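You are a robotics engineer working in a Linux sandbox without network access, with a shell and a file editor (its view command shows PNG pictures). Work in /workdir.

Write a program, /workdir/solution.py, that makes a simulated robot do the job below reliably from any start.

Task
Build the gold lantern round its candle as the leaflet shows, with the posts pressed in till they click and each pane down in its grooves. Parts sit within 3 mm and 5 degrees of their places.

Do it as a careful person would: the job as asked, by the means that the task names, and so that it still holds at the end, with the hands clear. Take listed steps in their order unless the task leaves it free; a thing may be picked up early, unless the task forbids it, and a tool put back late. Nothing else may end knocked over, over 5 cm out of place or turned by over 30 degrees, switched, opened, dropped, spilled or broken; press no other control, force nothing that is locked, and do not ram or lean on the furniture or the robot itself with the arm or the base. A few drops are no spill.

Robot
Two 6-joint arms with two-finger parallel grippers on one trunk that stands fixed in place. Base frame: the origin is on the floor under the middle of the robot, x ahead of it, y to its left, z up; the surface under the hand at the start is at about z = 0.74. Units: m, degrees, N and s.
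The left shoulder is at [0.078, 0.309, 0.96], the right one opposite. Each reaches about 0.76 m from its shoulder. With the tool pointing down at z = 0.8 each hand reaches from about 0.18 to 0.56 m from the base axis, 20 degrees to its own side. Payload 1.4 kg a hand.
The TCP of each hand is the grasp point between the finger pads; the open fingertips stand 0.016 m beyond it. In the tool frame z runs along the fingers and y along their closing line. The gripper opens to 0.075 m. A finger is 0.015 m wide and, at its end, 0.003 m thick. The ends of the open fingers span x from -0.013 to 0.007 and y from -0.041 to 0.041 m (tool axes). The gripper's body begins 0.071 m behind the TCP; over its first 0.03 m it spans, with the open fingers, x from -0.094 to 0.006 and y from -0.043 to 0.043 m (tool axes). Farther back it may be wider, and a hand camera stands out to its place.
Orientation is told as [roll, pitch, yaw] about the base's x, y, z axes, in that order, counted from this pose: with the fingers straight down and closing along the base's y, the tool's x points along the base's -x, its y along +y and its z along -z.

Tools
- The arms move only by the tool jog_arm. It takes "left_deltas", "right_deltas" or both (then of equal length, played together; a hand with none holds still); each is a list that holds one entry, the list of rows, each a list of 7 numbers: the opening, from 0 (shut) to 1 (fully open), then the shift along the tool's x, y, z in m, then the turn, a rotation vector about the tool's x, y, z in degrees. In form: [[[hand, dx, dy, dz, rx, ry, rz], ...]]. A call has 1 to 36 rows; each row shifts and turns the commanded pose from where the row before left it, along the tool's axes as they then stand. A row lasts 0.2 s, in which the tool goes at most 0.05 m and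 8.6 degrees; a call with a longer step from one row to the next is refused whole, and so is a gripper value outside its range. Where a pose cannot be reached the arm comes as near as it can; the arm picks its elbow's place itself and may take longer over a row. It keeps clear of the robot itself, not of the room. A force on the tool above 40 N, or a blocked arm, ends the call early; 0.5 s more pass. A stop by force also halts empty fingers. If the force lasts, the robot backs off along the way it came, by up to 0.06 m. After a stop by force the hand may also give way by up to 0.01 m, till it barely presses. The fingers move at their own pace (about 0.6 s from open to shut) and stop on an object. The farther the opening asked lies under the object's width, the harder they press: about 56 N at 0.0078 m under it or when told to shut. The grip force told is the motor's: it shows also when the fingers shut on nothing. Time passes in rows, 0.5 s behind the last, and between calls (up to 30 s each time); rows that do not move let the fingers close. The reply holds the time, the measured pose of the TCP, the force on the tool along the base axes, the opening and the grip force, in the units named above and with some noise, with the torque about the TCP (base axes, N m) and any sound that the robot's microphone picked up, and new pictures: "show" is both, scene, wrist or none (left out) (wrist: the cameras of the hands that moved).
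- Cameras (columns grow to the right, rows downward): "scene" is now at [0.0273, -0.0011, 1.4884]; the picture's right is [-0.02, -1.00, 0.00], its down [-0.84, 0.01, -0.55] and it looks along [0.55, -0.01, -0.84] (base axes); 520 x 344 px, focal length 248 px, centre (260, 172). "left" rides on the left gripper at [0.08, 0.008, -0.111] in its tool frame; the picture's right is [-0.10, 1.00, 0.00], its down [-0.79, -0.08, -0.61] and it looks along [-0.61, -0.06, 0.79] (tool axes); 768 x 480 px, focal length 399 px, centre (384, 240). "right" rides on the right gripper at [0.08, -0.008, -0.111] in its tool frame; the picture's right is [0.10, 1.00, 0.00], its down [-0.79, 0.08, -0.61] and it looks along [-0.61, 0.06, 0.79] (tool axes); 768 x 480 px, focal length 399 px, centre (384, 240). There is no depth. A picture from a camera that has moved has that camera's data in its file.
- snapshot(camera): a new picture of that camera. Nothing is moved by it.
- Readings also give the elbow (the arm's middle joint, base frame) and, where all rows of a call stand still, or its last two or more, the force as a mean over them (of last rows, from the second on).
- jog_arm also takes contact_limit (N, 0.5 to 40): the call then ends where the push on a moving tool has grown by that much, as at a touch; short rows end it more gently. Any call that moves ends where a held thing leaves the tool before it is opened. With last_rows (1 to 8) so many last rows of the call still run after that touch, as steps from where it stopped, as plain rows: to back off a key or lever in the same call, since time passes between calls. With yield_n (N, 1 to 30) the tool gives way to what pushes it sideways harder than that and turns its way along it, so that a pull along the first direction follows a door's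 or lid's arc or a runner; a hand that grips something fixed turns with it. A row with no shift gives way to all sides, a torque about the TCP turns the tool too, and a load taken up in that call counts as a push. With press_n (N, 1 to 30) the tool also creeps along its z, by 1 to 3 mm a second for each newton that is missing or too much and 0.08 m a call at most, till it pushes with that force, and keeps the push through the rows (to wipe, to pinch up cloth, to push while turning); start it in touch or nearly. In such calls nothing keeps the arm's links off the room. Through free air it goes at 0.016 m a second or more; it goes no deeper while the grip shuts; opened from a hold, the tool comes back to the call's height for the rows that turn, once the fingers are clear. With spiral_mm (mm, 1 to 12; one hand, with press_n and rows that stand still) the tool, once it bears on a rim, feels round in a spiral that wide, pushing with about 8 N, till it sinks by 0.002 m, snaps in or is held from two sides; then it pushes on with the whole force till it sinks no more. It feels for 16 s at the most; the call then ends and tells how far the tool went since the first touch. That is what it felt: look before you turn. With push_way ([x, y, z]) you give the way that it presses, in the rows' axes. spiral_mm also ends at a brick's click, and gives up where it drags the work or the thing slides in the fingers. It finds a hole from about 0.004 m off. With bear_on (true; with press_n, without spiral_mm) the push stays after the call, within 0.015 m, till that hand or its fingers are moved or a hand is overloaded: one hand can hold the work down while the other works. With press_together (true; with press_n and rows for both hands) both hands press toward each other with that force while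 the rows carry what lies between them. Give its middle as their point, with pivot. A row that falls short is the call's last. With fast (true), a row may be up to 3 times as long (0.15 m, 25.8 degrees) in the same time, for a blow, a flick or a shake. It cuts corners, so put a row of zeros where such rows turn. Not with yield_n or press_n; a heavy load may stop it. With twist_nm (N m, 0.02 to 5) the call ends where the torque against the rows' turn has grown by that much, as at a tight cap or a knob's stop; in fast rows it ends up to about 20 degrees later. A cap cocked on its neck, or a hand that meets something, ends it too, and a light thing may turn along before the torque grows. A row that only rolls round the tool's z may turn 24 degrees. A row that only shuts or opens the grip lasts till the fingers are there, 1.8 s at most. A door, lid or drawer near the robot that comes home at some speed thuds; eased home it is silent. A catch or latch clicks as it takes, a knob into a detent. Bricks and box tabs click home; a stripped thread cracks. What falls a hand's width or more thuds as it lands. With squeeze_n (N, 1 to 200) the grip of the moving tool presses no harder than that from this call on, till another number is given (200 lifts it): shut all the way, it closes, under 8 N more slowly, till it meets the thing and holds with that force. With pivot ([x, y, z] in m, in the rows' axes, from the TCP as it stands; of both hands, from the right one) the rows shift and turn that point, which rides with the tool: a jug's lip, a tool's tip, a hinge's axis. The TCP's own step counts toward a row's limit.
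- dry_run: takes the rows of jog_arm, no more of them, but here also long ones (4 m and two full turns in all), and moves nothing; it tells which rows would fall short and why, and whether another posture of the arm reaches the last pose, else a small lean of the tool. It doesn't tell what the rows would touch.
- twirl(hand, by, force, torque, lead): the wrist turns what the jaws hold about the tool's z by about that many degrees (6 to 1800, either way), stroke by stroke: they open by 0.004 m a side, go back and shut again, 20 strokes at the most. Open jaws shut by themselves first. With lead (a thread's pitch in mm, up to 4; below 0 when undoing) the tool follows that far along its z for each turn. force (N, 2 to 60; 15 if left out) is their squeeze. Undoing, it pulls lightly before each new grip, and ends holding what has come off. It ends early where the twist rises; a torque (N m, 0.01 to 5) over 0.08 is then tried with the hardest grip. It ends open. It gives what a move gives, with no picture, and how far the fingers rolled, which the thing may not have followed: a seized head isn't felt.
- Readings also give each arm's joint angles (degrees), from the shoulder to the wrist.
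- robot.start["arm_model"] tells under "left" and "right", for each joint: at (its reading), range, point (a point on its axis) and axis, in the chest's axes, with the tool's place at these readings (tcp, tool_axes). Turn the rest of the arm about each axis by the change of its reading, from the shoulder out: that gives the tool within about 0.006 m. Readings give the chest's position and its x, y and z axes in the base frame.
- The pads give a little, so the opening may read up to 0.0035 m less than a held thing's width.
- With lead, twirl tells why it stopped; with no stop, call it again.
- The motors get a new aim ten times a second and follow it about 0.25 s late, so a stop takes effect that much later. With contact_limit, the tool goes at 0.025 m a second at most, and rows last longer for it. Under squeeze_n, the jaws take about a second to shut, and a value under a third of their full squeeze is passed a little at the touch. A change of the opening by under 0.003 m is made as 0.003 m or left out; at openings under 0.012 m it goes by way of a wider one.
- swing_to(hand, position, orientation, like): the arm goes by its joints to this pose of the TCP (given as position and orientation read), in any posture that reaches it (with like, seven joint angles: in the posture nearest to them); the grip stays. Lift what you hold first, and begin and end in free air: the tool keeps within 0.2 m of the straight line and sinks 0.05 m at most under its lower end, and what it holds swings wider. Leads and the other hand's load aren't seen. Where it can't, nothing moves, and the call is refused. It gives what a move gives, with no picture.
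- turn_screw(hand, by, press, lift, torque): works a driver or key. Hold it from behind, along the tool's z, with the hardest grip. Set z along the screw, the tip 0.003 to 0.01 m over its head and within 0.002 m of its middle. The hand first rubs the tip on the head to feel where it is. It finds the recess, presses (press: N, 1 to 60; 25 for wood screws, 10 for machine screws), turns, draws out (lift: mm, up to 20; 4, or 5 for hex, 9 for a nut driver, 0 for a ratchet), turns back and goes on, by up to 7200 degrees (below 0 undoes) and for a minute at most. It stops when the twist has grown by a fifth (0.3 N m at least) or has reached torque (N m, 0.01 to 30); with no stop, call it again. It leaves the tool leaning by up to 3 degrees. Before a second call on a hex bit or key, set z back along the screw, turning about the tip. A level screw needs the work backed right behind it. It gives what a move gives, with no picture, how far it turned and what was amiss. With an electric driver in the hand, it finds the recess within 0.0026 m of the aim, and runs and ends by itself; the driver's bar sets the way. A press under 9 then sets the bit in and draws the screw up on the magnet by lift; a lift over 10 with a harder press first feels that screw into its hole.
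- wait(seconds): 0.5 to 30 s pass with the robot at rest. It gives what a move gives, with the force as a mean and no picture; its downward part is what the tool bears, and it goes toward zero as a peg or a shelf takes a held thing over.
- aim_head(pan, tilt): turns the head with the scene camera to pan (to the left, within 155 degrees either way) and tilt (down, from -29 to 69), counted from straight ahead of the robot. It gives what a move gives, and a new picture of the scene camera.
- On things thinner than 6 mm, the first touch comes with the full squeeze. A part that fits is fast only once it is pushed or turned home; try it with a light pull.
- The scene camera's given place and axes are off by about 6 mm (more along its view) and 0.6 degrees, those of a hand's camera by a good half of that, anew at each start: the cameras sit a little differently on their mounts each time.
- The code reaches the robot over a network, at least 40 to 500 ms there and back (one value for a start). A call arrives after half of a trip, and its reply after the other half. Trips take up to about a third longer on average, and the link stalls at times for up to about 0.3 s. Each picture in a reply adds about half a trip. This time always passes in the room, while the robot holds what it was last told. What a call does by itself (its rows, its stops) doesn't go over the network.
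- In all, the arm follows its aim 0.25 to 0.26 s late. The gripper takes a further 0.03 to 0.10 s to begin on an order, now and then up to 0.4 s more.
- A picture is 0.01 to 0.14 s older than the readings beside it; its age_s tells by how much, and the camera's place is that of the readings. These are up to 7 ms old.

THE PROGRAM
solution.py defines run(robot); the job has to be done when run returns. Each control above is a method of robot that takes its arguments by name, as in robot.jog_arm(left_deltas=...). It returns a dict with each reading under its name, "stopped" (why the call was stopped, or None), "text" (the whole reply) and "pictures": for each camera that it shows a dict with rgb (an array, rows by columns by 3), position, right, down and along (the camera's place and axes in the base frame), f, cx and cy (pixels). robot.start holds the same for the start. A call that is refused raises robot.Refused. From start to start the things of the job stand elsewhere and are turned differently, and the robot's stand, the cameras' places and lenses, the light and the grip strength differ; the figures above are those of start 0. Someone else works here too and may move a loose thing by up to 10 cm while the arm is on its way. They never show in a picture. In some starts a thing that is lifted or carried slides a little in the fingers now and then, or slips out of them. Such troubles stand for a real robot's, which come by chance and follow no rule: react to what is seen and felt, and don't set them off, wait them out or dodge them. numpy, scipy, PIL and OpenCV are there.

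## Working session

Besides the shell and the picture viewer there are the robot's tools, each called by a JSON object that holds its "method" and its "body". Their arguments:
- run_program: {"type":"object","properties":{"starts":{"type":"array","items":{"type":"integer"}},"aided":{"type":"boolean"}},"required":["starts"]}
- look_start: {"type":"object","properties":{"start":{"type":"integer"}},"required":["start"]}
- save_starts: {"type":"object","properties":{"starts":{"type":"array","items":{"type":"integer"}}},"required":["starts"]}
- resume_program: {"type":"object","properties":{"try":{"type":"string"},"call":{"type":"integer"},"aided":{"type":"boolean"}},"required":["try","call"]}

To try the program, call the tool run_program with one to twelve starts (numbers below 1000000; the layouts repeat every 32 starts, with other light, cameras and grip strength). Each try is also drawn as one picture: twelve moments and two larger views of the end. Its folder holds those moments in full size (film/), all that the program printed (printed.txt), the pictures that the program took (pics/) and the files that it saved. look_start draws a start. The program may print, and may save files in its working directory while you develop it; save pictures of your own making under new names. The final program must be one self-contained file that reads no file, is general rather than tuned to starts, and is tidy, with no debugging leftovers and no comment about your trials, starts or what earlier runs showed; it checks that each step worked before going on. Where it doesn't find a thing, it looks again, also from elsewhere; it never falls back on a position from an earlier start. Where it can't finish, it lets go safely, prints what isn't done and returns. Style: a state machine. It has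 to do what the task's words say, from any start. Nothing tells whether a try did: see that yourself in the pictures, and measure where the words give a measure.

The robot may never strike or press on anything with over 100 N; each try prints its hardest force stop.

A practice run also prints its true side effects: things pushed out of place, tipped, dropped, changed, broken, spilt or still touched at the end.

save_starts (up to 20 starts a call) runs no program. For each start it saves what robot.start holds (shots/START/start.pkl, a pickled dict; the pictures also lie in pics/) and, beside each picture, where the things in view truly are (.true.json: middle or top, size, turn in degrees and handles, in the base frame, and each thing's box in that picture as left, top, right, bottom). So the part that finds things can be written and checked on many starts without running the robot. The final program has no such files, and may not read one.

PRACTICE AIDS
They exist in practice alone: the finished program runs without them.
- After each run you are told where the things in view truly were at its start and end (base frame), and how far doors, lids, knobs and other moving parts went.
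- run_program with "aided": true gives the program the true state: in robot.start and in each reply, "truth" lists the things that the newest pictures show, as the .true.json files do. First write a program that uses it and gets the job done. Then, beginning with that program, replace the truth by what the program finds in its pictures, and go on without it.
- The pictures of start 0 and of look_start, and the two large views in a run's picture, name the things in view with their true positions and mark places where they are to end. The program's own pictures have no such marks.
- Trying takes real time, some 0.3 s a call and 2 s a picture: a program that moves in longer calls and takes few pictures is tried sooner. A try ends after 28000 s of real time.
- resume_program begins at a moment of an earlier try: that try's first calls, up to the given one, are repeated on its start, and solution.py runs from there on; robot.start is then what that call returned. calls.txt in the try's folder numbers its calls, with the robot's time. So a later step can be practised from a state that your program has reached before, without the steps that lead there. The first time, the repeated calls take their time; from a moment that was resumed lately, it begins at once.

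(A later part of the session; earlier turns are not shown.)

```bash
cd /workdir && cat src/48_bench.py src/26_bulk.py; ls dev; cat dev/mk.sh dev/res.sh dev/x_stop.py dev/x_slid.py
```

```text
# --------------------------------------------------------------------------
# The bench: all things, and keeping track of them
# --------------------------------------------------------------------------
POST_HOLES = [shift(x, 0, 0.02) for x in (-0.09, -0.03, 0.03, 0.09)]
PANE_SLOTS = [shift(0, y, 0.006) for y in (-0.075, -0.025, 0.025, 0.075)]
SLIDING, SWIVELLING = np.array([1, 0, 1, 0, 0.6, 0]), np.array([0.5, 0, 0.5, 0.6, 0.6, 0.6])
SLACK = {"post": SLIDING, "pane": SLIDING, "candle": SLIDING, "roof": SWIVELLING, "base": SWIVELLING}
ALONG_SLOT = np.eye(6)[0]
PERIODS = {"base": 90, "roof": 90, "candle": 1, "post block": 180, "pane block": 180}


class Bench:
    def __init__(self, robot):
        self.robot, self.belief = robot, Belief()
        self.random, self.troubles = np.random.default_rng(1), 0
        self.left, self.right = self.arms = [Arm(robot, self.belief, side) for side in SIDES]
        self.head = Node(self.belief, [3.5, 3.5, 7, 0.5, 0.5, 0.5])
        self.edge, self.first_clue = None, None
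        self.fixtures = {"platform": PLATFORM, "wall": shift(y=NEAREST_WALL) @ WALL_FACE}
        kinds = ["base", "roof", "post block", "pane block", "candle"] + ["post"] * 4 + ["pane"] * 4
        self.things = [Thing(self.belief, kind) for kind in kinds]
        self.base, self.roof, self.post_block, self.pane_block, self.candle = self.things[:5]
        self.posts, self.panes = self.things[5:9], self.things[9:]
        for post, hole in zip(self.posts, POST_HOLES):
            post.put(self.post_block, hole, doubt(0.3, 0.2, 0.4, 0.8))
        for pane, slot in zip(self.panes, PANE_SLOTS):
            pane.put(self.pane_block, slot, [0.7, 0.4, 0.2, 0.6, 0.2, 0.4])

    def other(self, arm):
        return self.right if arm is self.left else self.left

    def whim(self, shape=None):
        """Random extra costs, so that what has led to trouble is not simply done again."""
        return self.random.uniform(0, 0.2 * min(self.troubles, 4), shape)

    def placed(self):
        return [thing for thing in self.things if thing.placed()]

    def family(self, head):
        """A thing or an arm's load, with all that rides on it."""
        members = [head] if isinstance(head, Thing) else []
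        for thing in self.things:
            if thing.parent is head and thing.known:
                members += self.family(thing)
        return members

    def support(self, head, seen, missing):
        """How many more of a family showed than failed to."""
        return sum((thing in seen) - (thing in missing) for thing in self.family(head))

    def load(self, arm):
        return [moved_balls(inv(arm.pose()) @ thing.pose(), BALLS[thing.kind]) for thing in self.family(arm)]

    def obstacles(self, arm, without=(), other_arm=True):
        """What an arm has to keep clear of."""
        things = self.clutter([*without, *self.family(arm)]).things
        return Obstacles(things, self.other(arm).balls() if other_arm else (), side=arm.side)

    def litter(self, arm):
        """What else an empty hand should keep clear of while a thing is lost, as a list."""
        if self.placed() == self.things or self.family(arm):
            return []
        return [Litter(self.base.point(), 0.1 * any(post.parent is self.base for post in self.posts))]

    def clutter(self, without):
        """All but some things, as obstacles to what stands on the table."""
        things = [(thing.kind, thing.pose()) for thing in self.placed() if thing not in without]
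        return Obstacles(things + list(self.fixtures.items()), table=False)

    def on_table(self, rows):
        """Whether sets of balls lie wholly behind the table's near edge."""
        return (rows[..., 0] - rows[..., 3]).min(-1) > self.edge + 0.005

    def screens(self):
        screens = [(PLATFORM_SHAPE, PLATFORM, 0.005)]
        for arm in self.arms:
            frames = arm.frames(arm.joints())[0]
            screens.append((gripper_shape(arm.side, arm.opening)[0], frames[6], 0.001))
            screens += [(shape, frames[link], 0.0) for link, shape in LIMB_SHAPES.items()]
        return screens

    def scene_view(self, pan=0):
        self.robot.aim_head(pan=pan, tilt=52)
        picture = self.robot.snapshot(camera="scene")["pictures"]["scene"]
        self.head.local = camera_pose(picture)
        return View(picture, self.head, noise=2.0)

    def fit(self, views, things=None):
        return fit_edges(self.belief, views, self.placed() if things is None else things, self.screens)

    def judge(self, views):
        """Fit the belief to views. Gives the things that are seen where they are
        believed to be, and those that should show but do not."""
        def least(thing):
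            return 0.42 if thing.parent in self.arms else 0.55

        def poor(fit, share=least):
            return [thing for thing in fit.met if fit.count(thing) >= 25 and fit.share(thing) < share(thing)]

        saved, things = self.belief.save(), self.placed()
        fit = self.fit(views)
        suspects, missing, astray = poor(fit, lambda thing: 0.55), [], fit.share() < 0.55
        for _ in range(2 if suspects else 0):
            self.belief.restore(saved)
            for thing in suspects:
                thing.loosen(self.stray(thing) * (thing not in missing))
            for arm in self.arms:
                looking = any(view.camera is arm.camera for view in views)
                self.belief.loosen(arm.play, PLAY * 4 * (astray and looking or any(t.parent is arm for t in suspects)))
            fit = self.fit(views, [thing for thing in things if thing not in missing])
            missing += poor(fit)
            if not poor(fit):
                break
        if fit.share() < 0.5:
            self.belief.restore(saved)
            return [], missing
        return [thing for thing in fit.met if fit.count(thing) >= 20 and fit.share(thing) >= least(thing)], missing

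    @staticmethod
    def stray(thing):
        """How far a thing may have got from its place and still be fitted."""
        if thing.parent is ROOM:
            return np.maximum(thing.sigma, doubt(7, 0, 0, 5))
        return SLACK[thing.kind] * 7 if isinstance(thing.parent, Arm) else Bench.stray_in(thing.parent)

    @staticmethod
    def stray_in(holder):
        return ALONG_SLOT * 8 + 0.7 if holder.kind == "pane block" else doubt(1, 3, 1.5, 1.5)

    def follow_slide(self, thing, views):
        """If a held thing shows poorly, try whether it has slid or swivelled far
        in the fingers. A slide downward is likelier than the rest."""
        def trial(length, angle):
            self.belief.x[thing.slots] += [*down * length, 0, angle, 0]
            thing.loosen(SLIDING * 4 * bool(length or angle))
            fit = fit_edges(self.belief, views, [thing], lambda: screens)
            change, count = (self.belief.x - saved[0])[thing.slots], fit.count(thing)
            self.belief.restore(saved)
            odd = (0.005 * abs(change[4]) + 0.01 * max(0, -change[:3] @ down)) / len(views) ** 2
            return (fit.share() * count + 8) / (count + 20) - odd, change

        saved, down = self.belief.save(), -(thing.pose() @ thing.pivot)[2, :3] * SLIDING[:3]
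        screens = self.screens() + [(other.shape, other.pose(), 0.0) for other in self.placed() if other is not thing]
        unmoved = trial(0, 0)[0]
        if unmoved < 0.72:
            results = [trial(length, angle) for length in range(-8, 25, 8) for angle in range(-24, 25, 12)]
            merit, change = max(results, key=lambda result: result[0])
            if merit > max(unmoved + 0.08, 0.55):
                self.belief.x[thing.slots] += change
                thing.loosen(SLIDING * 2)

    def look(self, *arms):
        views = [arm.view() for arm in arms]
        for thing in self.things:
            if thing.parent in arms and SLACK[thing.kind] is SLIDING:
                self.follow_slide(thing, views)
        return self.judge(views)

    def route(self, arm, goal):
        """Commands that take the tool to a true pose, clear of everything; None if there are none."""
        q, obstacles = arm.joints_for(goal), self.obstacles(arm)
        opening = arm.opening if self.family(arm) else max(arm.opening, arm.asked_opening)
        tries = (0.025, 0.0), (0.014, 0.0), (0.014, 0.02), (0.007, 0.0), (0.007, 0.01)
        for litter, (margin, wary) in itertools.product([self.litter(arm)] + [[]] * len(self.litter(arm)), tries):
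            obstacles.balls = self.other(arm).balls() + [0, 0, 0, wary]
            legs = find_route(arm, q[0], [obstacles] + litter, opening, self.load(arm), margin, self.random)
            if legs and arm.allowed(paced(arm, legs)):
                return paced(arm, legs)
        return None

    def travel(self, arm, *goals):
        """Go to the first of these poses that there is a way to, and tell which."""
        if arm.adrift:
            arm.anchor()
        for number, goal in enumerate(goals):
            aims = joint_room(arm.joints_for(goal)[0]) > (-5 if goal is goals[-1] else 3) and self.route(arm, goal)
            if aims:
                arm.lead = np.eye(4)
                arm.send(aims)
                if arm.halted or distance(arm.pose(), goal) > 0.03:
                    arm.adrift = True
                    raise Trouble(f"the {arm.side} arm did not get there: {arm.halted or 'it came to rest elsewhere'}")
                return number
        arm.unreached += goals[-1:]
        raise NoWay(f"the {arm.side} arm has no free way")

    def park(self, arm):
        """Take a hand aside; with a load, back to where it lifted that, and higher by what that has slid."""
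        y = min(0.4 * SIDES[arm.side], (self.fixtures["wall"] @ inv(WALL_FACE))[1, 3] - 0.12)
        goal = tool_pose((0.27, y, 1.03), 150 * (y - arm_foot(arm.side)[1]), 20)
        for thing in self.family(arm)[:1]:
            goal = shift(z=np.abs(self.belief.x[thing.slots]) @ SLIDING / 1000) @ arm.lifted
        if distance(arm.pose(), goal) > 0.03:
            self.travel(arm, goal)

    def pattern(self, thing):
        riders = [rider for rider in self.family(thing)[1:] if rider.kind in ("post", "pane")]
        own = 0.5 if riders else 1.0
        groups = [(colour, weight * own, points) for colour, weight, points in colour_pattern(thing.kind)]
        for rider in riders:
            colour, weight, points = colour_pattern(rider.kind)[0]
            groups.append((colour, weight * 0.5 / len(riders), carry(rider.local, points / 1000) * 1000))
        return groups

    def try_poses(self, thing, views, guesses, needed):
        """Fit a thing to views from each guess (score, parent, pose, doubt, pivot). Keeps the
        best if its score and the share of its edges that show add up to what is needed."""
        before, trials = (dict(vars(thing)), self.belief.save()), []
        for score, *guess in guesses:
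            thing.put(*guess)
            fit, family = self.fit(views), self.family(thing)
            shown = fit.share(*family) * min(1, sum(map(fit.count, family)) / 15 / len(views))
            trials.append((score + shown, (dict(vars(thing)), self.belief.save())))
            self.belief.restore(before[1])
        merit, (attributes, state) = max([(needed, before)] + trials, key=lambda trial: trial[0])
        vars(thing).update(attributes)
        self.belief.restore(state)
        return merit > needed

    def search(self, thing, view):
        """Look all over the table for a thing that stands upright. Tells whether it was found."""
        family, guesses, period = self.family(thing), [], PERIODS[thing.kind]
        yaws = yaw_of(thing.pose()) + np.arange(-period / 2, period / 2, 6)
        for score, x, y, yaw in colour_search(view, self.pattern(thing), yaws, 6):
            T = standing(x, y, yaw, TABLE)
            if score > 0.45 and self.clutter(family).gaps(moved_balls(T, BALLS[thing.kind])) > -0.012:
                guesses.append((score, ROOM, T, doubt(6, 0.1, 0.05, 4)))
        return self.try_poses(thing, [view], guesses, 1.45)


# --------------------------------------------------------------------------
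# Bulk, for keeping clear: boxes for what stands, balls for what moves
# --------------------------------------------------------------------------
def lattice(xs, ys, zs):
    return np.array(list(itertools.product(xs, ys, zs)), float)


def border(half_x, half_y, z, step):
    points = corners(half_x, half_y, z)
    return np.vstack([line(a, b, step, 0)[:-1, :3] for a, b in zip(points, points[1:] + points[:1])]) * 1000


def balls(*groups):
    """Rows of centre and radius in m, from groups of (points, radius) in mm."""
    rows = [np.c_[np.reshape(points, (-1, 3)), np.full(np.size(points) // 3, radius)] for points, radius in groups]
    return np.vstack(rows) / 1000


# Half length, half width, bottom, top and corner radius, in mm.
BOXES = {"base": [(68, 68, 0, 5, 0), (65, 65, 5, 20, 0), (25, 25, 20, 29, 25)],
         "candle": [(20, 20, 0, 62, 20), (4, 4, 62, 80, 4)],
         "post": [(9, 9, -13, 120, 0)],
         "pane": [(42.5, 2, 0, 117, 0)],
         "roof": [(63.5, 63.5, 0, 12, 0), (48, 48, 12, 22, 0), (28, 28, 22, 31, 0), (16, 16, 31, 41, 0),
                  (13, 13, 41, 72, 13)],
         "post block": [(115, 28, 0, 20, 0)],
         "pane block": [(55, 95, 0, 26, 0)],
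         "leaflet": [(218, 31, 0, 302, 0)],
         "wall": [(2000, 500, 0, 2000, 0)],
         "platform": [(165, 440, -61, 20, 0), (35, 40, 20, 700, 30)]}
BALLS = {"base": balls((border(58, 58, 10, 17), 10)),
         "candle": balls((lattice([0], [0], (20, 45, 60)), 20), (round_points(16, 4, 8), 4)),
         "post": balls((lattice([0], [0], range(8, 115, 15)), 12), ((0, 0, -6), 7)),
         "pane": balls((border(40, 56, 0, 12)[:, [0, 2, 1]] + [0, 0, 58.5], 2.5),
                       (lattice((-20, 0, 20), [0], (20, 45, 70)), 2.5)),
         "roof": balls((border(57, 57, 6, 15), 6), (lattice((-30, 0, 30), (-30, 0, 30), [12]), 12),
                       (lattice([0], [0], (30, 58.7)), 13.6)),
         "post block": balls((border(105, 18, 10, 18), 10)),
         "pane block": balls((border(42, 82, 13, 20), 13))}
PLATFORM, NEAREST_WALL, WALL_FACE = shift(z=0.85), 0.41, shift(y=0.5)
PLATFORM_SHAPE = Shape([block(150, 440, -100, 12)])
HAND_BALLS = balls((lattice((-79, -56, -33, -9), (-30, 0, 30), [-86]), 19), (lattice([-44], [0], (-120, -160)), 36),
                   ((84, 0, -122), 30), ((45, 0, -128), 20), ((12, 0, -122), 20))
FINGER_BALLS = balls(([(5.2, 1.4, 14), (-3.4, 1.4, 14)], 1.6), (lattice((4.5, -3, -11), [2.2], [5]), 2.4),
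                     (lattice((3.8, -7, -18), [3], [-4]), 3.2), (lattice((3, -10, -24), [4], [-13]), 4.2),
                     (lattice((0, -16, -33), [7], [-25]), 7), (lattice((-3, -22, -42), [11], [-40]), 10),
                     (lattice((-6, -28, -50), [14], [-56]), 13))
LIMB_BALLS = {1: balls((lattice([0], [0], (70, 135, 200)), 42)),
              2: balls(((0, 0, 0), 55), (lattice([-60], [0], (45, 95, 145, 195, 245)), 38)),
              3: balls(((0, 0, -65), 42), ((66, 0, -74), 38))}
LIMB_SHAPES = {1: Shape([block(40, 40, 0, 290)]), 2: Shape([block(36, 36, -10, 275, x=-55)]),
               3: Shape([block(40, 36, -105, 30), block(30, 30, -104, -44, x=66)]),
               6: Shape([block(34, 34, -195, -101, x=-44), block(50, 24, -145, -113, x=58)])}


def moved_balls(T, rows):
    """Balls carried by one pose or by many."""
    centres = rows[:, :3] @ np.swapaxes(T[..., :3, :3], -1, -2) + T[..., None, :3, 3]
    return np.concatenate([centres, np.broadcast_to(rows[:, 3:], centres.shape[:-1] + (1,))], -1)


def arm_balls(frames, opening, load=()):
    """The balls of an arm in many postures; load is given in the tool's frame."""
    finger = FINGER_BALLS + [0, opening / 2, 0, 0]
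    hand = np.vstack([HAND_BALLS, finger, finger * [1, -1, 1, 1], *load])
    return np.concatenate([moved_balls(frames[:, link], rows) for link, rows in [*LIMB_BALLS.items(), (6, hand)]], 1)


def self_gaps(side, rows):
    """How far the hand, among an arm's balls, is from that arm's foot and upper arm."""
    hand = rows[..., sum(map(len, LIMB_BALLS.values())):, :]
    foot = np.broadcast_to(np.c_[arm_foot(side) - np.outer((0, 0.05), Z), (0.06, 0.06)], rows.shape[:-2] + (2, 4))
    near = np.concatenate([foot, rows[..., :len(LIMB_BALLS[1]), :]], -2)
    spans = np.linalg.norm(hand[..., :, None, :3] - near[..., None, :, :3], axis=-1)
    return (spans - hand[..., :, None, 3] - near[..., None, :, 3]).min((-1, -2)) - 0.008


def shunned(rows):
    """An arm's balls as the other arm has to treat them: fewer, and larger."""
    rows = rows.reshape(-1, 4)
    return rows[(rows[:, 3] > 0.0095) | (rows[:, 3] < 0.002)] + [0, 0, 0, 0.024]


class Obstacles:
    """The table, things given as (kind, pose), and balls. For the arm of a given side, its own body counts too."""

    def __init__(self, things, other_balls=(), table=True, side=None):
        self.things, self.balls = things, other_balls
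        self.floor, self.side = TABLE if table else 0.0, side

    def gaps(self, rows):
        """The least gap for each set of balls."""
        centres, radii = rows[..., :3], rows[..., 3]
        gaps = centres[..., 2] - self.floor
        for kind, T in self.things:
            local = (centres - T[:3, 3]) @ T[:3, :3] * 1000
            for half_x, half_y, low, high, radius in BOXES[kind]:
                x, y = np.abs(local[..., 0]) - half_x + radius, np.abs(local[..., 1]) - half_y + radius
                flat = np.hypot(np.maximum(x, 0), np.maximum(y, 0)) + np.minimum(np.maximum(x, y), 0) - radius
                up = np.abs(local[..., 2] - (low + high) / 2) - (high - low) / 2
                gap = np.hypot(np.maximum(flat, 0), np.maximum(up, 0)) + np.minimum(np.maximum(flat, up), 0)
                gaps = np.minimum(gaps, gap / 1000)
        for ball in self.balls:
            gaps = np.minimum(gaps, np.sqrt(((centres - ball[:3]) ** 2).sum(-1)) - ball[3])
        return np.minimum((gaps - radii).min(-1), self_gaps(self.side, rows) if self.side else 1.0)


class Litter:
    """Where a lost thing may be: anywhere on the table, and higher up round a point.
    Gaps inside count for less, so that a route has to climb out steeply."""

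    def __init__(self, point, higher):
        self.point, self.higher = point, higher

    def gaps(self, rows):
        near = ramp(np.linalg.norm(rows[..., :2] - self.point[:2], axis=-1) - rows[..., 3], 0.14, 0.1)
        gaps = (rows[..., 2] - rows[..., 3] - self.higher * near).min(-1) - TABLE - 0.115
        return np.maximum(gaps, 0.3 * gaps)


def body_gaps(side, q, opening):
    """How far commanded postures are from those that the robot refuses for its own body's sake."""
    roots = balls((lattice([-82], np.array([-1, 1]) * (12 + opening * 500), [-61]), 16))
    body = Obstacles([("platform", PLATFORM)], table=False, side=side)
    return body.gaps(arm_balls(arm_frames(side, q), opening, [roots]))


_all.py
a1.py
c1.py
c2.py
c3.py
cal_roof.py
cams.py
crop.py
e.py
e1.pkl
e1.py
e2.py
ed.py
ends.py
exp1.py
exp2.py
exp3.py
exp4.py
exp5.py
exp6.py
f1.py
g1.py
g2.py
h1.py
hr.py
hv.py
hv2.py
hv3.py
kin.py
kin0.py
kin_.py
lf.py
lg.sh
lib0.py
lib1.py
lint.py
load.py
m2.py
mk.sh
mont.py
p1.py
p2.py
p3.py
p4.py
p5.py
pb.py
pb2.py
plot.py
probe_b.pkl
pv.py
q.py
r1.py
r2.py
r3.py
r4.py
res.sh
rj.py
s1.py
s2.py
s3.py
show.py
survey.py
survey2.py
t.py
t1.py
t2.py
t3.py
t4.py
t5.py
t6.py
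t7.py
t8.py
t9.py
tail.py
v.py
vis0.py
wl.py
wl2.py
x1.py
x2.py
x3.py
x4.py
x5.py
x_corner.py
x_drop.py
x_lib.py
x_probe.py
x_res.py
x_slid.py
x_slide.py
x_stop.py
x_tip.py
y1.py
y2.py
y3.py
y4.pkl
y4.py
y5.py
y6.py
y7.py
y8.py
z.py
zoom.py
#!/bin/bash
# mk.sh [extra files]: build solution.py with the harness
cd /workdir; cat src/*.py dev/tail.py "$@" > solution.py; python -c "import ast;ast.parse(open('solution.py').read())"
#!/bin/bash
# res.sh RUN_START:CALL ... [dev/extra.py]
echo "RESUME={" > /workdir/dev/x_res.py; extra=""
for a in "$@"; do
  case $a in dev/*) extra="$extra $a"; continue;; esac
  c=${a#*:}; a=${a%:*}; r=${a%_*}; s=${a#*_}
  f=/workdir/runs/$(printf %03d $((10#$r)))_start$s/state_$(printf %03d $((10#$c))).pkl; [ -f $f ] || echo MISSING $f
  echo "'$s':'$f'," >> /workdir/dev/x_res.py
done
echo "}[os.getcwd().split('start')[-1].split('/')[0]]" >> /workdir/dev/x_res.py
/workdir/dev/mk.sh dev/x_res.py $extra
_progress=Builder.progress
def progress_(b,part):
    _progress(b,part);print('placed',part.kind);b.decide=lambda:None
Builder.progress=progress_
SLIDS={'pane':[.020,None,.013,.024,None,.009],'post':[.020,None,.012,None,.008]}
_settle2=Arm.settle
def settle2(a,goal,tol,part=np.eye(4)):
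    if sys._getframe(1).f_code.co_name=='lift' and goal is a.lifted:
        th=BENCH[0].family(a)[0];todo=SLIDS.get(th.kind);s=todo.pop(0) if todo else None
        if s:
            _settle2(a,shift(z=s-a.handling.lift)@goal,.002);a.grip(a.handling.width+.008);a.grip(0.0);log('%4d'%a.robot.n,'t INJECTED',th.kind,s)
    _settle2(a,goal,tol,part)
Arm.settle=settle2
_fs=Bench.follow_slide
def fs_(B,th,V):
    x=B.belief.x[th.slots].copy();_fs(B,th,V);d=B.belief.x[th.slots]-x
    if d.any(): log('     FOLLOW',label(B,th),d[[0,2,4]])
Bench.follow_slide=fs_
```

```bash
cd /workdir && cat dev/tail.py; for f in x_drop x_lib x_probe x_tip x_res; do echo "## $f"; cat dev/$f.py; done; echo; cat dev/ed.py dev/v.py dev/m2.py; head -30 dev/hr.py
```

```text
# ======================= development harness =======================
import pickle,time,os,sys
np.set_printoptions(precision=2,suppress=True,linewidth=170)
LOGF=open('log.txt','w',buffering=1)
def log(*a): print(*a,file=LOGF)
class Tap:
    def __init__(s,r): s.r=r;s.start=r.start;s.Refused=r.Refused;s.n=0;s.truth=None;s.last=None
    def __getattr__(s,name):
        f=getattr(s.r,name)
        def call(**k):
            rep=f(**k);s.n+=1;s.last=rep
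            if 'truth' in rep: s.truth=rep['truth']
            if name in('snapshot','aim_head'): s.pics.append((len(s.pics),k.get('camera','scene')))
            elif name=='dry_run':
                if 'short' in rep['text']: log('%4d'%s.n,'t DRY',rep['text'][:200])
            elif name in('jog_arm','wait'):
                side='left' if 'left_deltas' in k else 'right';rows=np.array(k.get(side+'_deltas',[[[0]*7]])[0])
                extra=[x for x in rep['text'].split('\n') if not x.startswith(('left_','right_','chest','head','t:','right joints','left joints','The pict'))]
                log('%4d'%s.n,'t%.1f'%rep['t'],side[0],len(rows),'rows sum',np.round(rows[:,1:4].sum(0)*1000,1),'at',np.round(np.array(rep[side+'_position'])*1000,1),'F',rep[side+'_ft_force'],'op',rep[side+'_opening'],rep['stopped'] or '',extra or '',{a:b for a,b in k.items() if 'deltas' not in a} or '')
            return rep
        return call
    pics=[]
def nodes_of(B): return B.things+B.arms+[a.camera for a in B.arms]+[B.head]
RIMS={'r':BY_THE_RIM}
def dump_state(B):
    N=nodes_of(B)
    return dict(fixtures=B.fixtures,edge=B.edge,first=B.first_clue and {k:(v if k!='view' else (v.f,v.centre,v.size)) for k,v in vars(B.first_clue).items()},b=B.belief.save(),n=[(None if n.parent is ROOM else N.index(n.parent),n.local,n.pivot,getattr(n,'known',None)) for n in N],sig=[(t.sigma,t.misses) for t in B.things],troubles=B.troubles,
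      held=[([(tab,k) for tab in('HANDLING','FALLEN','RIMS') for k,h in globals()[tab].items() if h is a.handling],a.source and (None if a.source[0] is ROOM else N.index(a.source[0]),a.source[1])) for a in B.arms],
      arms=[{k:getattr(a,k) for k in('read','aim','lead','opening','asked_opening','told_mount','weight','lifted','posture','adrift','unreached')} for a in B.arms])
def load_state(B,d):
    N=nodes_of(B);B.belief.restore(d['b']);B.edge=d.get('edge',.19);B.first_clue=None;B.fixtures=d.get('fixtures') or dict(d.get('leaflet',[]),platform=PLATFORM,wall=shift(y=1.05))
    if d.get('first'):
        c=B.first_clue=Clue.__new__(Clue);vars(c).update(d['first']);v=c.view=View.__new__(View);v.f,v.centre,v.size=d['first']['view']
    for n,(p,l,pv,kn) in zip(N,d['n']):
        n.parent=ROOM if p is None else N[p];n.local=l;n.pivot=pv if pv.ndim==2 else pose(t=pv)
        if kn is not None: n.known=kn
    for a,v in zip(B.arms,d['arms']): a.__dict__.update(v)
    for t,v in zip(B.things,d.get('sig',())): t.sigma,t.misses=v
    B.troubles=d.get('troubles',0)
    for a,(h,so) in zip(B.arms,d.get('held',())): a.handling=globals()[h[0][0]][h[0][1]] if h else None;a.source=so and (ROOM if so[0] is None else N[so[0]],so[1])
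def label(B,t): return t.kind.replace(' block','B')+(str((B.posts+B.panes).index(t)%4) if t in B.posts+B.panes else '')
_judge=Bench.judge;_fit=Bench.fit
def fit_(B,views,things=None):
    B.last_fit=_fit(B,views,things);return B.last_fit
def judge_(B,views):
    t=time.process_time();before=dump_state(B);before['first']=None;old={th:th.pose() for th in B.placed()}
    seen,missing=_judge(B,views);f=B.last_fit;R=B.robot
    pics=R.pics[-len(views):]
    for th in old:
        d=offset(inv(old[th])@th.pose()) if th.parent is ROOM else offset(inv(th.relative(before['b'][0][th.slots]))@th.relative(B.belief.x[th.slots]))
        if th.kind=='candle': d[5]=0
        if norm(d[:3])>2.5 or norm(d[3:])>2.5: log('     SHIFT',label(B,th),'in hand' if th.parent in B.arms else '',d)
    pickle.dump(dict(before=before,after=dict(dump_state(B),first=None),pics=pics),open('look_%03d.pkl'%R.n,'wb'))
    log('%4d'%R.n,'LOOK',' '.join(c[0] for _,c in pics),' '.join('%s:%d/%.2f'%(label(B,th),f.count(th),f.share(th)) for th in f.met if f.count(th)),'MISSING' if missing else '',[label(B,m) for m in missing] or '','%.1fs'%(time.process_time()-t))
    return seen,missing
Bench.judge=judge_;Bench.fit=fit_
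_settle=Arm.settle
def settle_(a,goal,tol,part=np.eye(4)):
    n=a.robot.n;_settle(a,goal,tol,part)
    log('     settle',a.robot.n-n,'calls, left',offset(inv(goal@part)@a.pose()@part))
Arm.settle=settle_
_miss=miss
def miss(A,B):
    if sys._getframe(1).f_code.co_name=='align': log('     align',offset(inv(B)@A))
    return _miss(A,B)

_steer=Arm.steer
def steer_(a,goal,step=.008,thrust=0.):
    _steer(a,goal,step,thrust);held=[t for t in BENCH[0].things if t.parent is a];part=inv(a.pose())@held[0].pose() if held else np.eye(4)
    G=goal@part;N=a.pose()@part
    log('       miss',(N[:3,3]-G[:3,3])*1000,rotvec(N[:3,:3]@G[:3,:3].T),'lead',((a.lead@a.read)[:3,3]-a.read[:3,3])*1000)
Arm.steer=steer_
BENCH=[]
_binit=Bench.__init__
def binit(B,robot): BENCH[:]=[B];_binit(B,robot)
Bench.__init__=binit


_try=Bench.try_poses
def try_(B,thing,views,guesses,needed):
    fits=[];f0=Bench.fit
    def ff(B,v,t=None): fits.append((f0(B,v,t),thing.pose()));return fits[-1][0]
    before=dump_state(B);Bench.fit=ff;r=_try(B,thing,views,guesses,needed);Bench.fit=f0
    if len(views)>1:
        pickle.dump(dict(before=before,after=dump_state(B),pics=B.robot.pics[-len(views):]),open('look_%03d.pkl'%(B.robot.n+5000),'wb'))
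        for g,(f,T) in zip(guesses,fits): log('     TRY',label(B,thing),'%.2f'%g[0],'%d/%.2f'%(f.count(thing),f.share(thing)),'place' if g[1] is not ROOM else '',carry(T,Z*BODIES[thing.kind][1])*1000,T[:3,2])
        log('%4d'%B.robot.n,'t FOUND' if r else 't NOTFOUND',carry(thing.pose(),Z*BODIES[thing.kind][1])*1000,thing.pose()[:3,2])
    return r
Bench.try_poses=try_
DROPS={}
_arrive=Carry.arrive
def arrive_(j):
    k=j.thing.kind;todo=DROPS.get(k)
    part=todo.pop(0) if todo else None
    if part is None: return _arrive(j)
    j.bench.park(j.bench.other(j.arm));a=j.arm
    aims=j.bench.route(a,j.tool(shift(z=j.handling.rise+.014))) or j.bench.route(a,j.tool(shift(z=j.handling.rise)))
    n=int(round(part*len(aims)))
    if n: a.send(aims[:n])
    a.grip(a.handling.opening+.02);a.send([a.aim]*3+[a.aim@shift(z=-.06)]);a.grip(0.0);log('%4d'%a.robot.n,'t DROPPED',k,j.thing.point()*1000)
    raise Trouble('dropped on purpose')
Carry.arrive=arrive_
_send=Arm.send;SENT=[]
def send_(a,aims,step=.045):
    _send(a,aims,step);SENT.append((a.robot.n,a.side,joint_angles(a.side,a.aim)[0],a.joints(),a.weight,a.halted));pickle.dump(SENT,open('sent.pkl','wb'))
Arm.send=send_
_let=Carry.let_go
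def let_(j,*k):
    a=offset(j.away());_let(j,*k);log('   LEFT',label(j.bench,j.thing),j.arm.side,a,offset(j.away()))
Carry.let_go=let_
RESUME=None
def swap(v,f):
    if isinstance(v,(list,tuple,set)): return type(v)(swap(x,f) for x in v)
    if isinstance(v,dict): return {swap(k,f):swap(x,f) for k,x in v.items()}
    return f(v)
def plain(b): return swap({k:v for k,v in b.__dict__.items() if k not in('robot','bench')},lambda v:'#%d'%nodes_of(b.bench).index(v) if isinstance(v,Node) else v)
def unplain(b,d): return swap(d,lambda v:nodes_of(b.bench)[int(v[1:])] if isinstance(v,str) and v[:1]=='#' else v)
def wrap_state(name):
    f=getattr(Builder,name)
    def g(b):
        log('%4d'%b.robot.n,'t STATE',name)
        pickle.dump((dump_state(b.bench),plain(b),name),open('state_%03d.pkl'%b.robot.n,'wb'))
        try: return f(b)
        except Exception as e:
            log('%4d'%b.robot.n,'t TROUBLE',repr(e));print(b.robot.n,name,end=' ');raise
    setattr(Builder,name,g)
for n_ in [n for n,f in Builder.__dict__.items() if callable(f) and n not in('__init__','run','decide') and f.__code__.co_argcount==1 and n.split('_')[0] in('survey','site','set','inspect','recover','draw','return','give','raise','right','find','regrip','mend')]: wrap_state(n_)
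def run(robot):
    robot=Tap(robot);t0=time.time()
    if RESUME:
        st=robot.start;robot.start=pickle.load(open('/workdir/shots/0/start.pkl','rb'));b=Builder(robot);robot.start=st
        d,pl,name=pickle.load(open(RESUME,'rb'));load_state(b.bench,d);b.__dict__.update(unplain(b,pl));b.run(getattr(b,name))
    else:
        b=Builder(robot);b.run(b.survey)
    print('calls',robot.n,'pics',len(robot.pics),'real s',round(time.time()-t0),'cpu',round(time.process_time()))
_best_stop=best_stop
def best_stop(B,p,goal):
    t=time.process_time();o=_best_stop(B,p,goal);F=face_of(p)
    log('     STOP','%.2f'%o[0],*(() if o[1] is None else (o[1].kind,o[2][:2,3]*1000,o[2][:2,1],o[3].side,o[4][:3,2],'station',o[5][:2,3]*1000,round(yaw_of(o[5])),'off',offset(inv(o[2]@BEFORE_STOP)@F))),'from',F[:3,3]*1000,round(yaw_of(F)),'%.1fs'%(time.process_time()-t));return o
## x_drop
_run=run
def run(robot):
    r=np.random.default_rng(int(robot.start['pictures']['scene']['rgb'].sum()))
    for k,n in (('candle',1),('post',4),('pane',4),('roof',1)):
        DROPS[k]=[]
        for i in range(n): DROPS[k]+=[r.uniform(.1,1),None] if r.random()<{'candle':.7,'post':.6,'pane':.4,'roof':1}[k] else [None]
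    log('DROPS',DROPS);_run(robot)
## x_lib
def resumed(robot,path):
    robot=Tap(robot)
    st=robot.start;robot.start=pickle.load(open('/workdir/shots/0/start.pkl','rb'));b=Builder(robot);robot.start=st
    d,pl,name=pickle.load(open('/workdir/runs/'+path,'rb'));load_state(b.bench,d);b.__dict__.update(unplain(b,pl));return b
def truth_of(b,name='trellis pane'):
    log('   TRUTH',[(np.round(np.array(t['centre'])*1000,1).tolist(),t.get('yaw'),np.round(np.array(t['foot_top_z'])*1000,1).tolist()) for t in b.robot.truth or [] if t['name']==name and t['centre'][2]<.8])
## x_probe

import re
def run(robot):
    robot=Tap(robot);B=Bench(robot);out=[];rng=np.random.default_rng(3)
    for arm in B.arms:
        B.park(arm)
    for arm in B.arms:
        s=SIDES[arm.side]
        for arm2 in B.arms: B.park(arm2)
        B.travel(arm,tool_pose((0.36,s*0.15,0.98),0,10))
        n=0
        while n<260:
            y=s*rng.uniform(-0.1,0.33);z=rng.uniform(0.75,0.86)
            T=tool_pose((0.33,y,z),rng.uniform(-180,180),rng.uniform(0,60))@spin(rng.uniform(-180,180))
            path=np.array([shift(-0.006*k)@T for k in range(30)])
            q=joint_angles(arm.side,path)
            pre=np.array([blend(arm.aim,T,f) for f in np.linspace(0,1,12)]);qp=joint_angles(arm.side,pre)
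            ob=Obstacles([("platform",PLATFORM)],table=False,side=arm.side)
            if joint_room(qp).min()<4 or ob.gaps(arm_balls(arm_frames(arm.side,qp),0.075)).min()<0.03: continue
            g=ob.gaps(arm_balls(arm_frames(arm.side,q),0.075));k=np.argmax(g<0.0) if g.min()<0 else 29
            if g.min()>0.03 or joint_room(q[:k+1]).min()<2: continue
            txt=robot.dry_run(**{arm.side+'_deltas':[arm.rows([arm.aim]+list(path))]})['text'];n+=1
            out.append((arm.side,path,txt))
    pickle.dump(out,open('probe.pkl','wb'))
## x_tip
RESUME='/workdir/runs/026_start7/state_759.pkl'
_move=Arm.move
def snap(a):
    a.robot.snapshot(camera=a.side);a.robot.snapshot(camera='scene');log('   SNAP',a.robot.n,'tip',carry(a.pose(),TIPS[:3,3])*1000)
def move_(a,goals,step=.012,thrust=0.):
    if sys._getframe(1).f_code.co_name!='tip_up': return _move(a,goals,step,thrust)
    if np.ndim(goals)==3 and len(goals)>5:
        for k in range(0,len(goals),3):
            _move(a,goals[k:k+3],step,thrust[k:k+3]);log('   goal tip',carry(goals[k:k+3][-1],TIPS[:3,3])*1000);snap(a)
    else:
        _move(a,goals,step,thrust);log('   goal tip',carry(np.reshape(goals,(-1,4,4))[-1],TIPS[:3,3])*1000);snap(a)
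Arm.move=move_
TROUBLES_IN_A_ROW=4
## x_res
RESUME={
'94':'/workdir/runs/059_start94/state_138.pkl',
}[os.getcwd().split('start')[-1].split('/')[0]]

def sub(f,a,b):
    import glob
    f=glob.glob('/workdir/src/%s*'%f)[0] if f[:2].isdigit() else f
    s=open(f).read();assert s.count(a)==1,(f,a,s.count(a));open(f,'w').write(s.replace(a,b))
def between(f,a,b,new):
    import glob
    f=glob.glob('/workdir/src/%s*'%f)[0] if f[:2].isdigit() else f
    s=open(f).read();assert s.count(a)==1,(f,a,s.count(a));i=s.index(a);j=s.index(b,i+1) if b else len(s);open(f,'w').write(s[:i]+new+s[j:])
from load import *
import _all
src=open(W+'dev/tail.py').read()
exec(src[src.index('def nodes_of'):src.index('_judge=')])
def rundir(r):
    a,_,b=str(r).partition('_');return sorted(glob.glob(W+'runs/%03d_start'%int(a)+(b or '*')))[0]
def pic_files(d):
    import re
    F=sorted(glob.glob(d+'/pics/*.png'),key=lambda f:int(os.path.basename(f).split('_')[0]))
    m=re.search(r'pics (\d+) real',open(d+'/printed.txt').read())
    return F[-int(m.group(1)):] if m else [f for f in F if not os.path.basename(f).startswith('000')]
def picture(d,n,cam):
    f=pic_files(d)[n]
    assert cam in f,(f,cam)
    j=json.load(open(f[:-4]+'.json'));rgb=cv2.imread(f)[...,::-1].copy()
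    return dict(j,rgb=rgb)
_B=[]
def bench0():
    if not _B: _B.append(Bench(Fake(shot(0))))
    return _B[0]
def open_look(r,n,when='before'):
    d=rundir(r);L=pickle.load(open(f'{d}/look_{n:03d}.pkl','rb'));B=bench0();load_state(B,L[when])
    P=[picture(d,k,c) for k,c in L['pics']]
    V=[View(p,B.head,2.0) if c=='scene' else View(p,getattr(B,c).camera) for p,(k,c) in zip(P,L['pics'])]
    return B,V,P,L
def overlay(B,v,p,z=1,box=None,col=(0,255,0),im=None):
    if im is None:
        im=p['rgb'][...,::-1].copy()
        if box: im=im[box[1]:box[3],box[0]:box[2]]
        im=cv2.resize(im,None,fx=z,fy=z,interpolation=cv2.INTER_CUBIC)
    pts,_,num=visible_edges(v,B.placed(),B.screens())
    for u in v.pixels(carry(inv(v.camera.pose()),pts)):
        u=(u+.5-(box[:2] if box else 0))*z-.5
        cv2.circle(im,(int(u[0]*16),int(u[1]*16)),12 if z<2 else 18,col,-1,cv2.LINE_AA,4)
    return im
def around(B,v,point,half):
    u=v.pixels(carry(inv(v.camera.pose()),point));u=np.clip(u,half,v.size-half).astype(int)
    return (u[0]-half[0],u[1]-half[1],u[0]+half[0],u[1]+half[1])
if __name__=='__main__':
    # v.py run n[,n..] [thing[:dz] zoom]
    r=sys.argv[1];ims=[]
    for n in map(int,sys.argv[2].split(',')):
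        B,V,P,L=open_look(r,n,'after')
        for v,p in zip(V,P):
            box,z=None,1
            if len(sys.argv)>3:
                name,_,dz=sys.argv[3].partition(':');z=float(sys.argv[4]);th=[t for t in B.things if label(B,t)==name][0]
                box=around(B,v,carry(th.pose(),[0,0,float(dz or 0)/1000]),np.array([int(320/z),int(240/z)]))
            im=overlay(B,v,p,z,box)
            ims.append(im if v.camera is B.head else im[::-1,::-1])
    grid(ims,min(2,len(ims)),flip=False)
import cv2,sys,numpy as np,glob
d=sys.argv[1];cols=int(sys.argv[2]);sc=float(sys.argv[3]);ims=[]
for n in sys.argv[4:]:
    f=glob.glob(f'/workdir/runs/{d}/pics/{int(n):03d}_*.png')[0];im=cv2.imread(f)
    if 'scene' not in f: im=im[::-1,::-1]
    im=cv2.resize(im,(int(768*sc),int(480*sc)),interpolation=cv2.INTER_AREA).copy()
    cv2.putText(im,f.split('/')[-1][:-4],(4,16),0,.55,(0,255,255),2);ims.append(im)
while len(ims)%cols: ims.append(ims[0]*0)
cv2.imwrite('/workdir/view/a.png',np.vstack([np.hstack(ims[i:i+cols]) for i in range(0,len(ims),cols)]))
# regression of the hunt's guesses on recorded finds
from v import *
import re
def cases():
    out=[]
    for f in sorted(glob.glob(W+'runs/0[2-9]*/log.txt')):
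        if int(f.split('runs/')[1][:3])<26: continue
        tries=[]
        for l in open(f):
            m=re.match(r'\s+TRY (\w+) (\S+) (\d+)/(\S+)',l)
            if m: tries.append((m[1],int(m[3]),float(m[4]),'place' in l))
            m=re.match(r'\s*(\d+) t (NOT)?FOUND \[([^\]]*)\]',l)
            if m:
                if not m[2] and any(c>80 and s>.7 and not p for _,c,s,p in tries): out.append((f.split('/')[-2].replace('start',''),int(m[1]),tries[0][0],np.array(m[3].split(),float)/1000))
                tries=[]
    return out+[('042_3',531,'pane2',np.array([.462,-.245,.791])),('042_26',623,'pane1',np.array([.4935,.098,.742])),('042_1',820,'pane2',np.array([.381,-.108,.908])),('042_1',828,'pane2',np.array([.381,-.108,.908]))]
if __name__=='__main__':
    tot=[]
    for r,n,name,mid in cases()[int(sys.argv[1])::int(sys.argv[2])]:
        try: B,V,Ps,L=open_look(r,n+5000,'before')
        except Exception as e: print(r,n,'skip',repr(e)[:40]);continue
        th=[t for t in B.things if label(B,t)==name][0];B.random=np.random.default_rng(n)
        clues=[Clue(B,v) for v in V];T,fl=likeliest_poses(B,th,clues,[])
        d=np.array([norm(carry(k,Z*BODIES[th.kind][1])-mid)*1000 for k in T]);good=np.flatnonzero(d<18)
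        tot.append(good[0] if len(good) else 99)
        if tot[-1]: print(r,n,name,'rank',tot[-1],'d0 %.0f'%d[0],'best %.0f'%d.min(),flush=True)
    print(len(tot),'first',np.mean(np.array(tot)==0),'among',np.mean(np.array(tot)<6))
```

```bash
cd /workdir && grep -n "aim_head" runs/064_start116/calls.txt | head -12; sed -n 505,560p runs/064_start116/calls.txt | tr '\n' ';'; ls runs/064_start116/pics | grep png | sed -n 120,200p | tr '\n' ' '; cat runs/064_start116/pics/$(ls runs/064_start116/pics | grep json | sed -n 150p)
```

```text
5:5 9.5 s aim_head
19:19 31.9 s aim_head
23:23 38.7 s aim_head
463:463 556.8 s aim_head
465:465 559.2 s aim_head
471:471 573.8 s aim_head
479:479 594.4 s aim_head
485:485 615.9 s aim_head
489:489 633.8 s aim_head
497:497 658.3 s aim_head
503:503 683.3 s aim_head
512:512 703.1 s aim_head
505 683.7 s snapshot;506 683.9 s snapshot;507 694.0 s jog_arm;508 694.2 s dry_run;509 697.9 s jog_arm;510 698.1 s dry_run;511 701.7 s jog_arm;512 703.1 s aim_head;513 703.4 s snapshot;514 705.6 s aim_head;515 705.9 s snapshot;516 710.3 s dry_run;517 714.6 s jog_arm;518 714.9 s dry_run;519 719.7 s jog_arm;520 721.1 s aim_head;521 721.4 s snapshot;522 721.6 s snapshot;523 721.8 s snapshot;524 732.7 s dry_run;525 736.9 s jog_arm;526 737.5 s dry_run;527 742.1 s jog_arm;528 743.3 s aim_head;529 743.5 s snapshot;530 743.7 s snapshot;531 743.9 s snapshot;532 757.4 s dry_run;533 760.6 s jog_arm;534 761.0 s dry_run;535 764.0 s jog_arm;536 765.1 s aim_head;537 765.3 s snapshot;538 765.5 s snapshot;539 765.8 s snapshot;540 781.3 s dry_run;541 782.1 s jog_arm;542 782.4 s dry_run;543 783.2 s jog_arm;544 784.3 s aim_head;545 784.5 s snapshot;546 784.8 s snapshot;547 785.0 s snapshot;548 801.1 s dry_run;549 803.1 s jog_arm;550 804.0 s dry_run;551 809.3 s jog_arm;552 810.4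 s aim_head;553 810.6 s snapshot;554 810.9 s snapshot;555 811.1 s snapshot;556 827.9 s dry_run;557 828.7 s jog_arm;558 828.9 s dry_run;559 830.6 s jog_arm;560 831.7 s aim_head;517_left.png 518_right.png 523_scene.png 524_scene.png 525_left.png 526_right.png 529_scene.png 530_scene.png 531_left.png 532_right.png 533_scene.png 534_scene.png 535_left.png 536_right.png 541_scene.png 542_scene.png 543_left.png 544_right.png 547_scene.png 548_scene.png 549_left.png 550_right.png 556_scene.png 557_scene.png 558_scene.png 559_scene.png 564_scene.png 565_scene.png 566_left.png 567_right.png 572_scene.png 573_scene.png 574_left.png 575_right.png 580_scene.png 581_scene.png 582_left.png 583_right.png 588_scene.png 589_scene.png 590_left.png 591_right.png 596_scene.png 597_scene.png 598_left.png 599_right.png 604_scene.png 605_scene.png 606_left.png 607_right.png 612_scene.png 613_scene.png 614_scene.png 615_scene.png 620_scene.png 621_scene.png 622_left.png 623_right.png 628_scene.png 629_scene.png 630_left.png 631_right.png 632_scene.png 633_scene.png 634_left.png 635_right.png 640_scene.png 641_scene.png 642_left.png 643_right.png 644_scene.png 645_scene.png 646_left.png 647_right.png 648_scene.png 649_scene.png 650_left.png 651_right.png 656_scene.png 657_scene.png 658_scene.png {"position": [0.0328, 0.0001, 1.4949], "right": [0.0015, -1.0, 0.0], "down": [-0.7876, -0.0011, -0.6162], "along": [0.6162, 0.0009, -0.7876], "f": 237.9, "cx": 260.0, "cy": 172.0, "age_s": 0.067}
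```

```bash
cd /workdir && ls runs/064_start116/pics | grep png | sed -n 95,122p | tr '\n' ' '; python dev/m2.py 064_start116 3 0.62 $(ls runs/064_start116/pics | grep png | sed -n 100,111p | cut -d_ -f1)
```

```text
429_right.png 430_left.png 435_right.png 438_right.png 445_right.png 449_right.png 453_right.png 454_left.png 456_right.png 457_left.png 468_right.png 469_left.png 479_right.png 480_left.png 484_right.png 485_left.png 490_right.png 494_right.png 499_right.png 507_scene.png 508_scene.png 509_scene.png 510_scene.png 515_scene.png 516_scene.png 517_left.png 518_right.png 523_scene.png 
```

View /workdir/view/a.png

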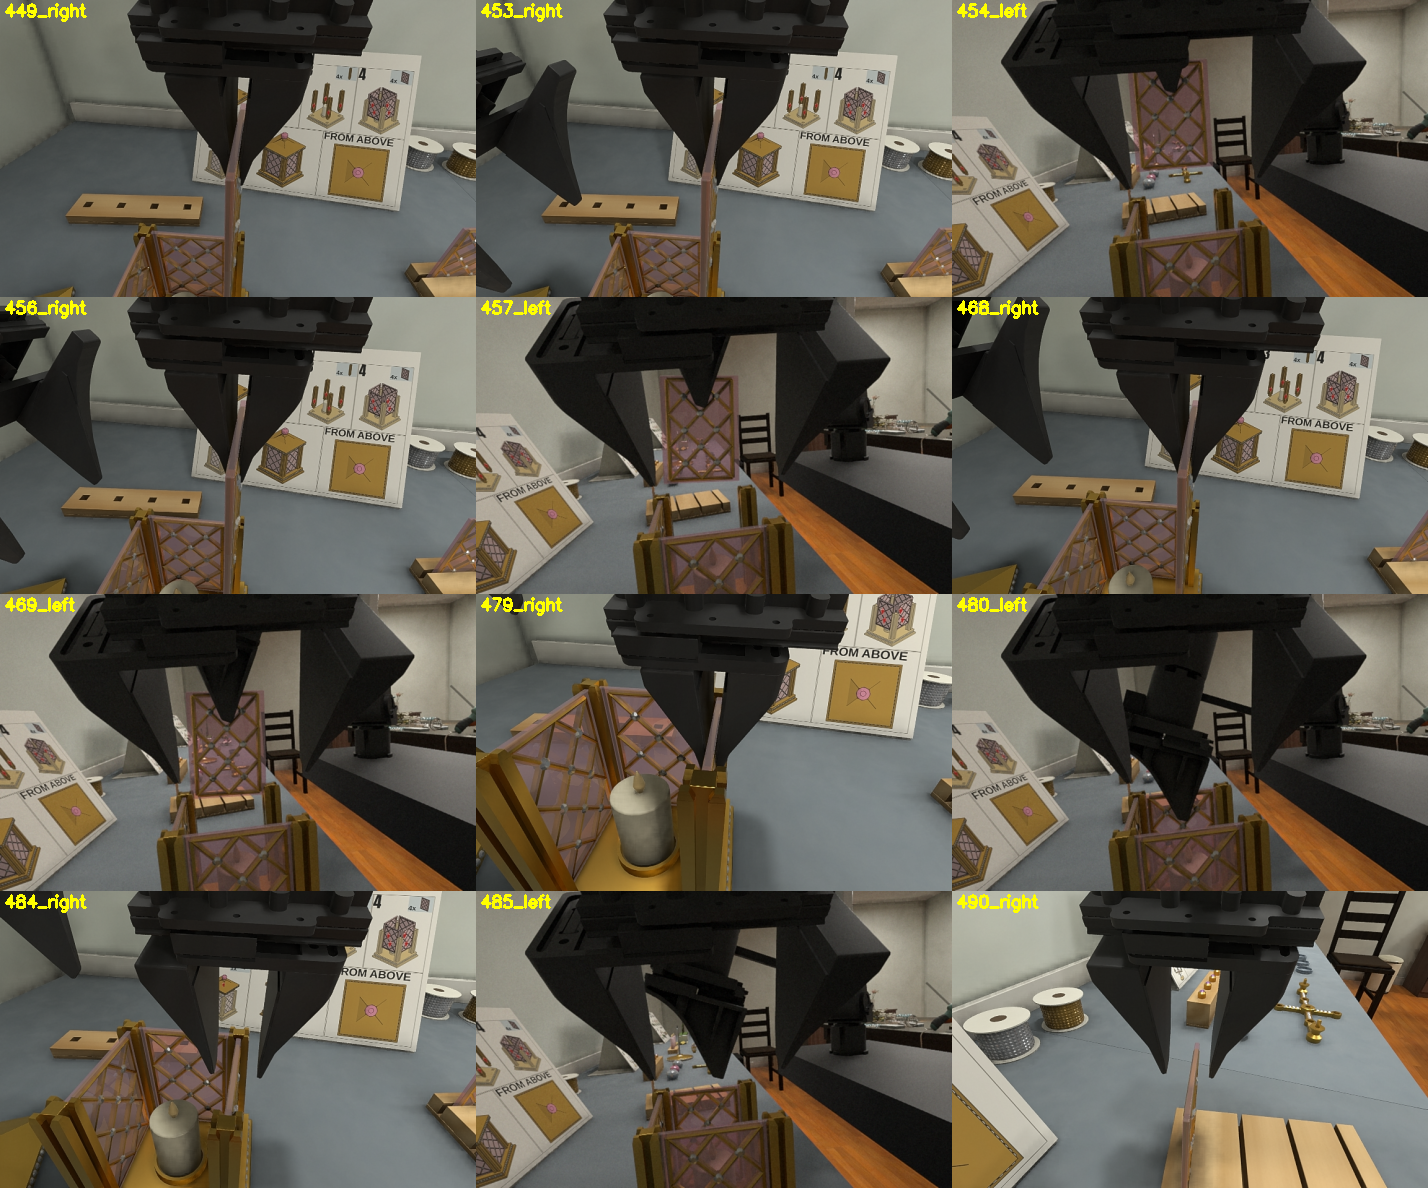

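```bash
cd /workdir && python dev/m2.py 064_start116 3 0.62 494 499 508 510 517 518 525 526 531 532 535 536; sed -n 452,482p runs/064_start116/calls.txt | tr '\n' ';'
```

```text
452 541.8 s jog_arm;453 543.0 s jog_arm;454 544.7 s jog_arm;455 545.5 s jog_arm;456 545.7 s snapshot;457 546.5 s dry_run;458 550.4 s jog_arm;459 551.6 s jog_arm;460 552.5 s swing_to;461 552.7 s dry_run;462 555.3 s jog_arm;463 556.8 s aim_head;464 557.0 s snapshot;465 559.2 s aim_head;466 559.4 s snapshot;467 564.1 s dry_run;468 567.2 s jog_arm;469 567.5 s dry_run;470 572.4 s jog_arm;471 573.8 s aim_head;472 574.0 s snapshot;473 574.2 s snapshot;474 574.4 s snapshot;475 588.3 s dry_run;476 589.7 s jog_arm;477 590.2 s dry_run;478 593.3 s jog_arm;479 594.4 s aim_head;480 594.6 s snapshot;481 594.8 s snapshot;482 595.0 s snapshot;
```

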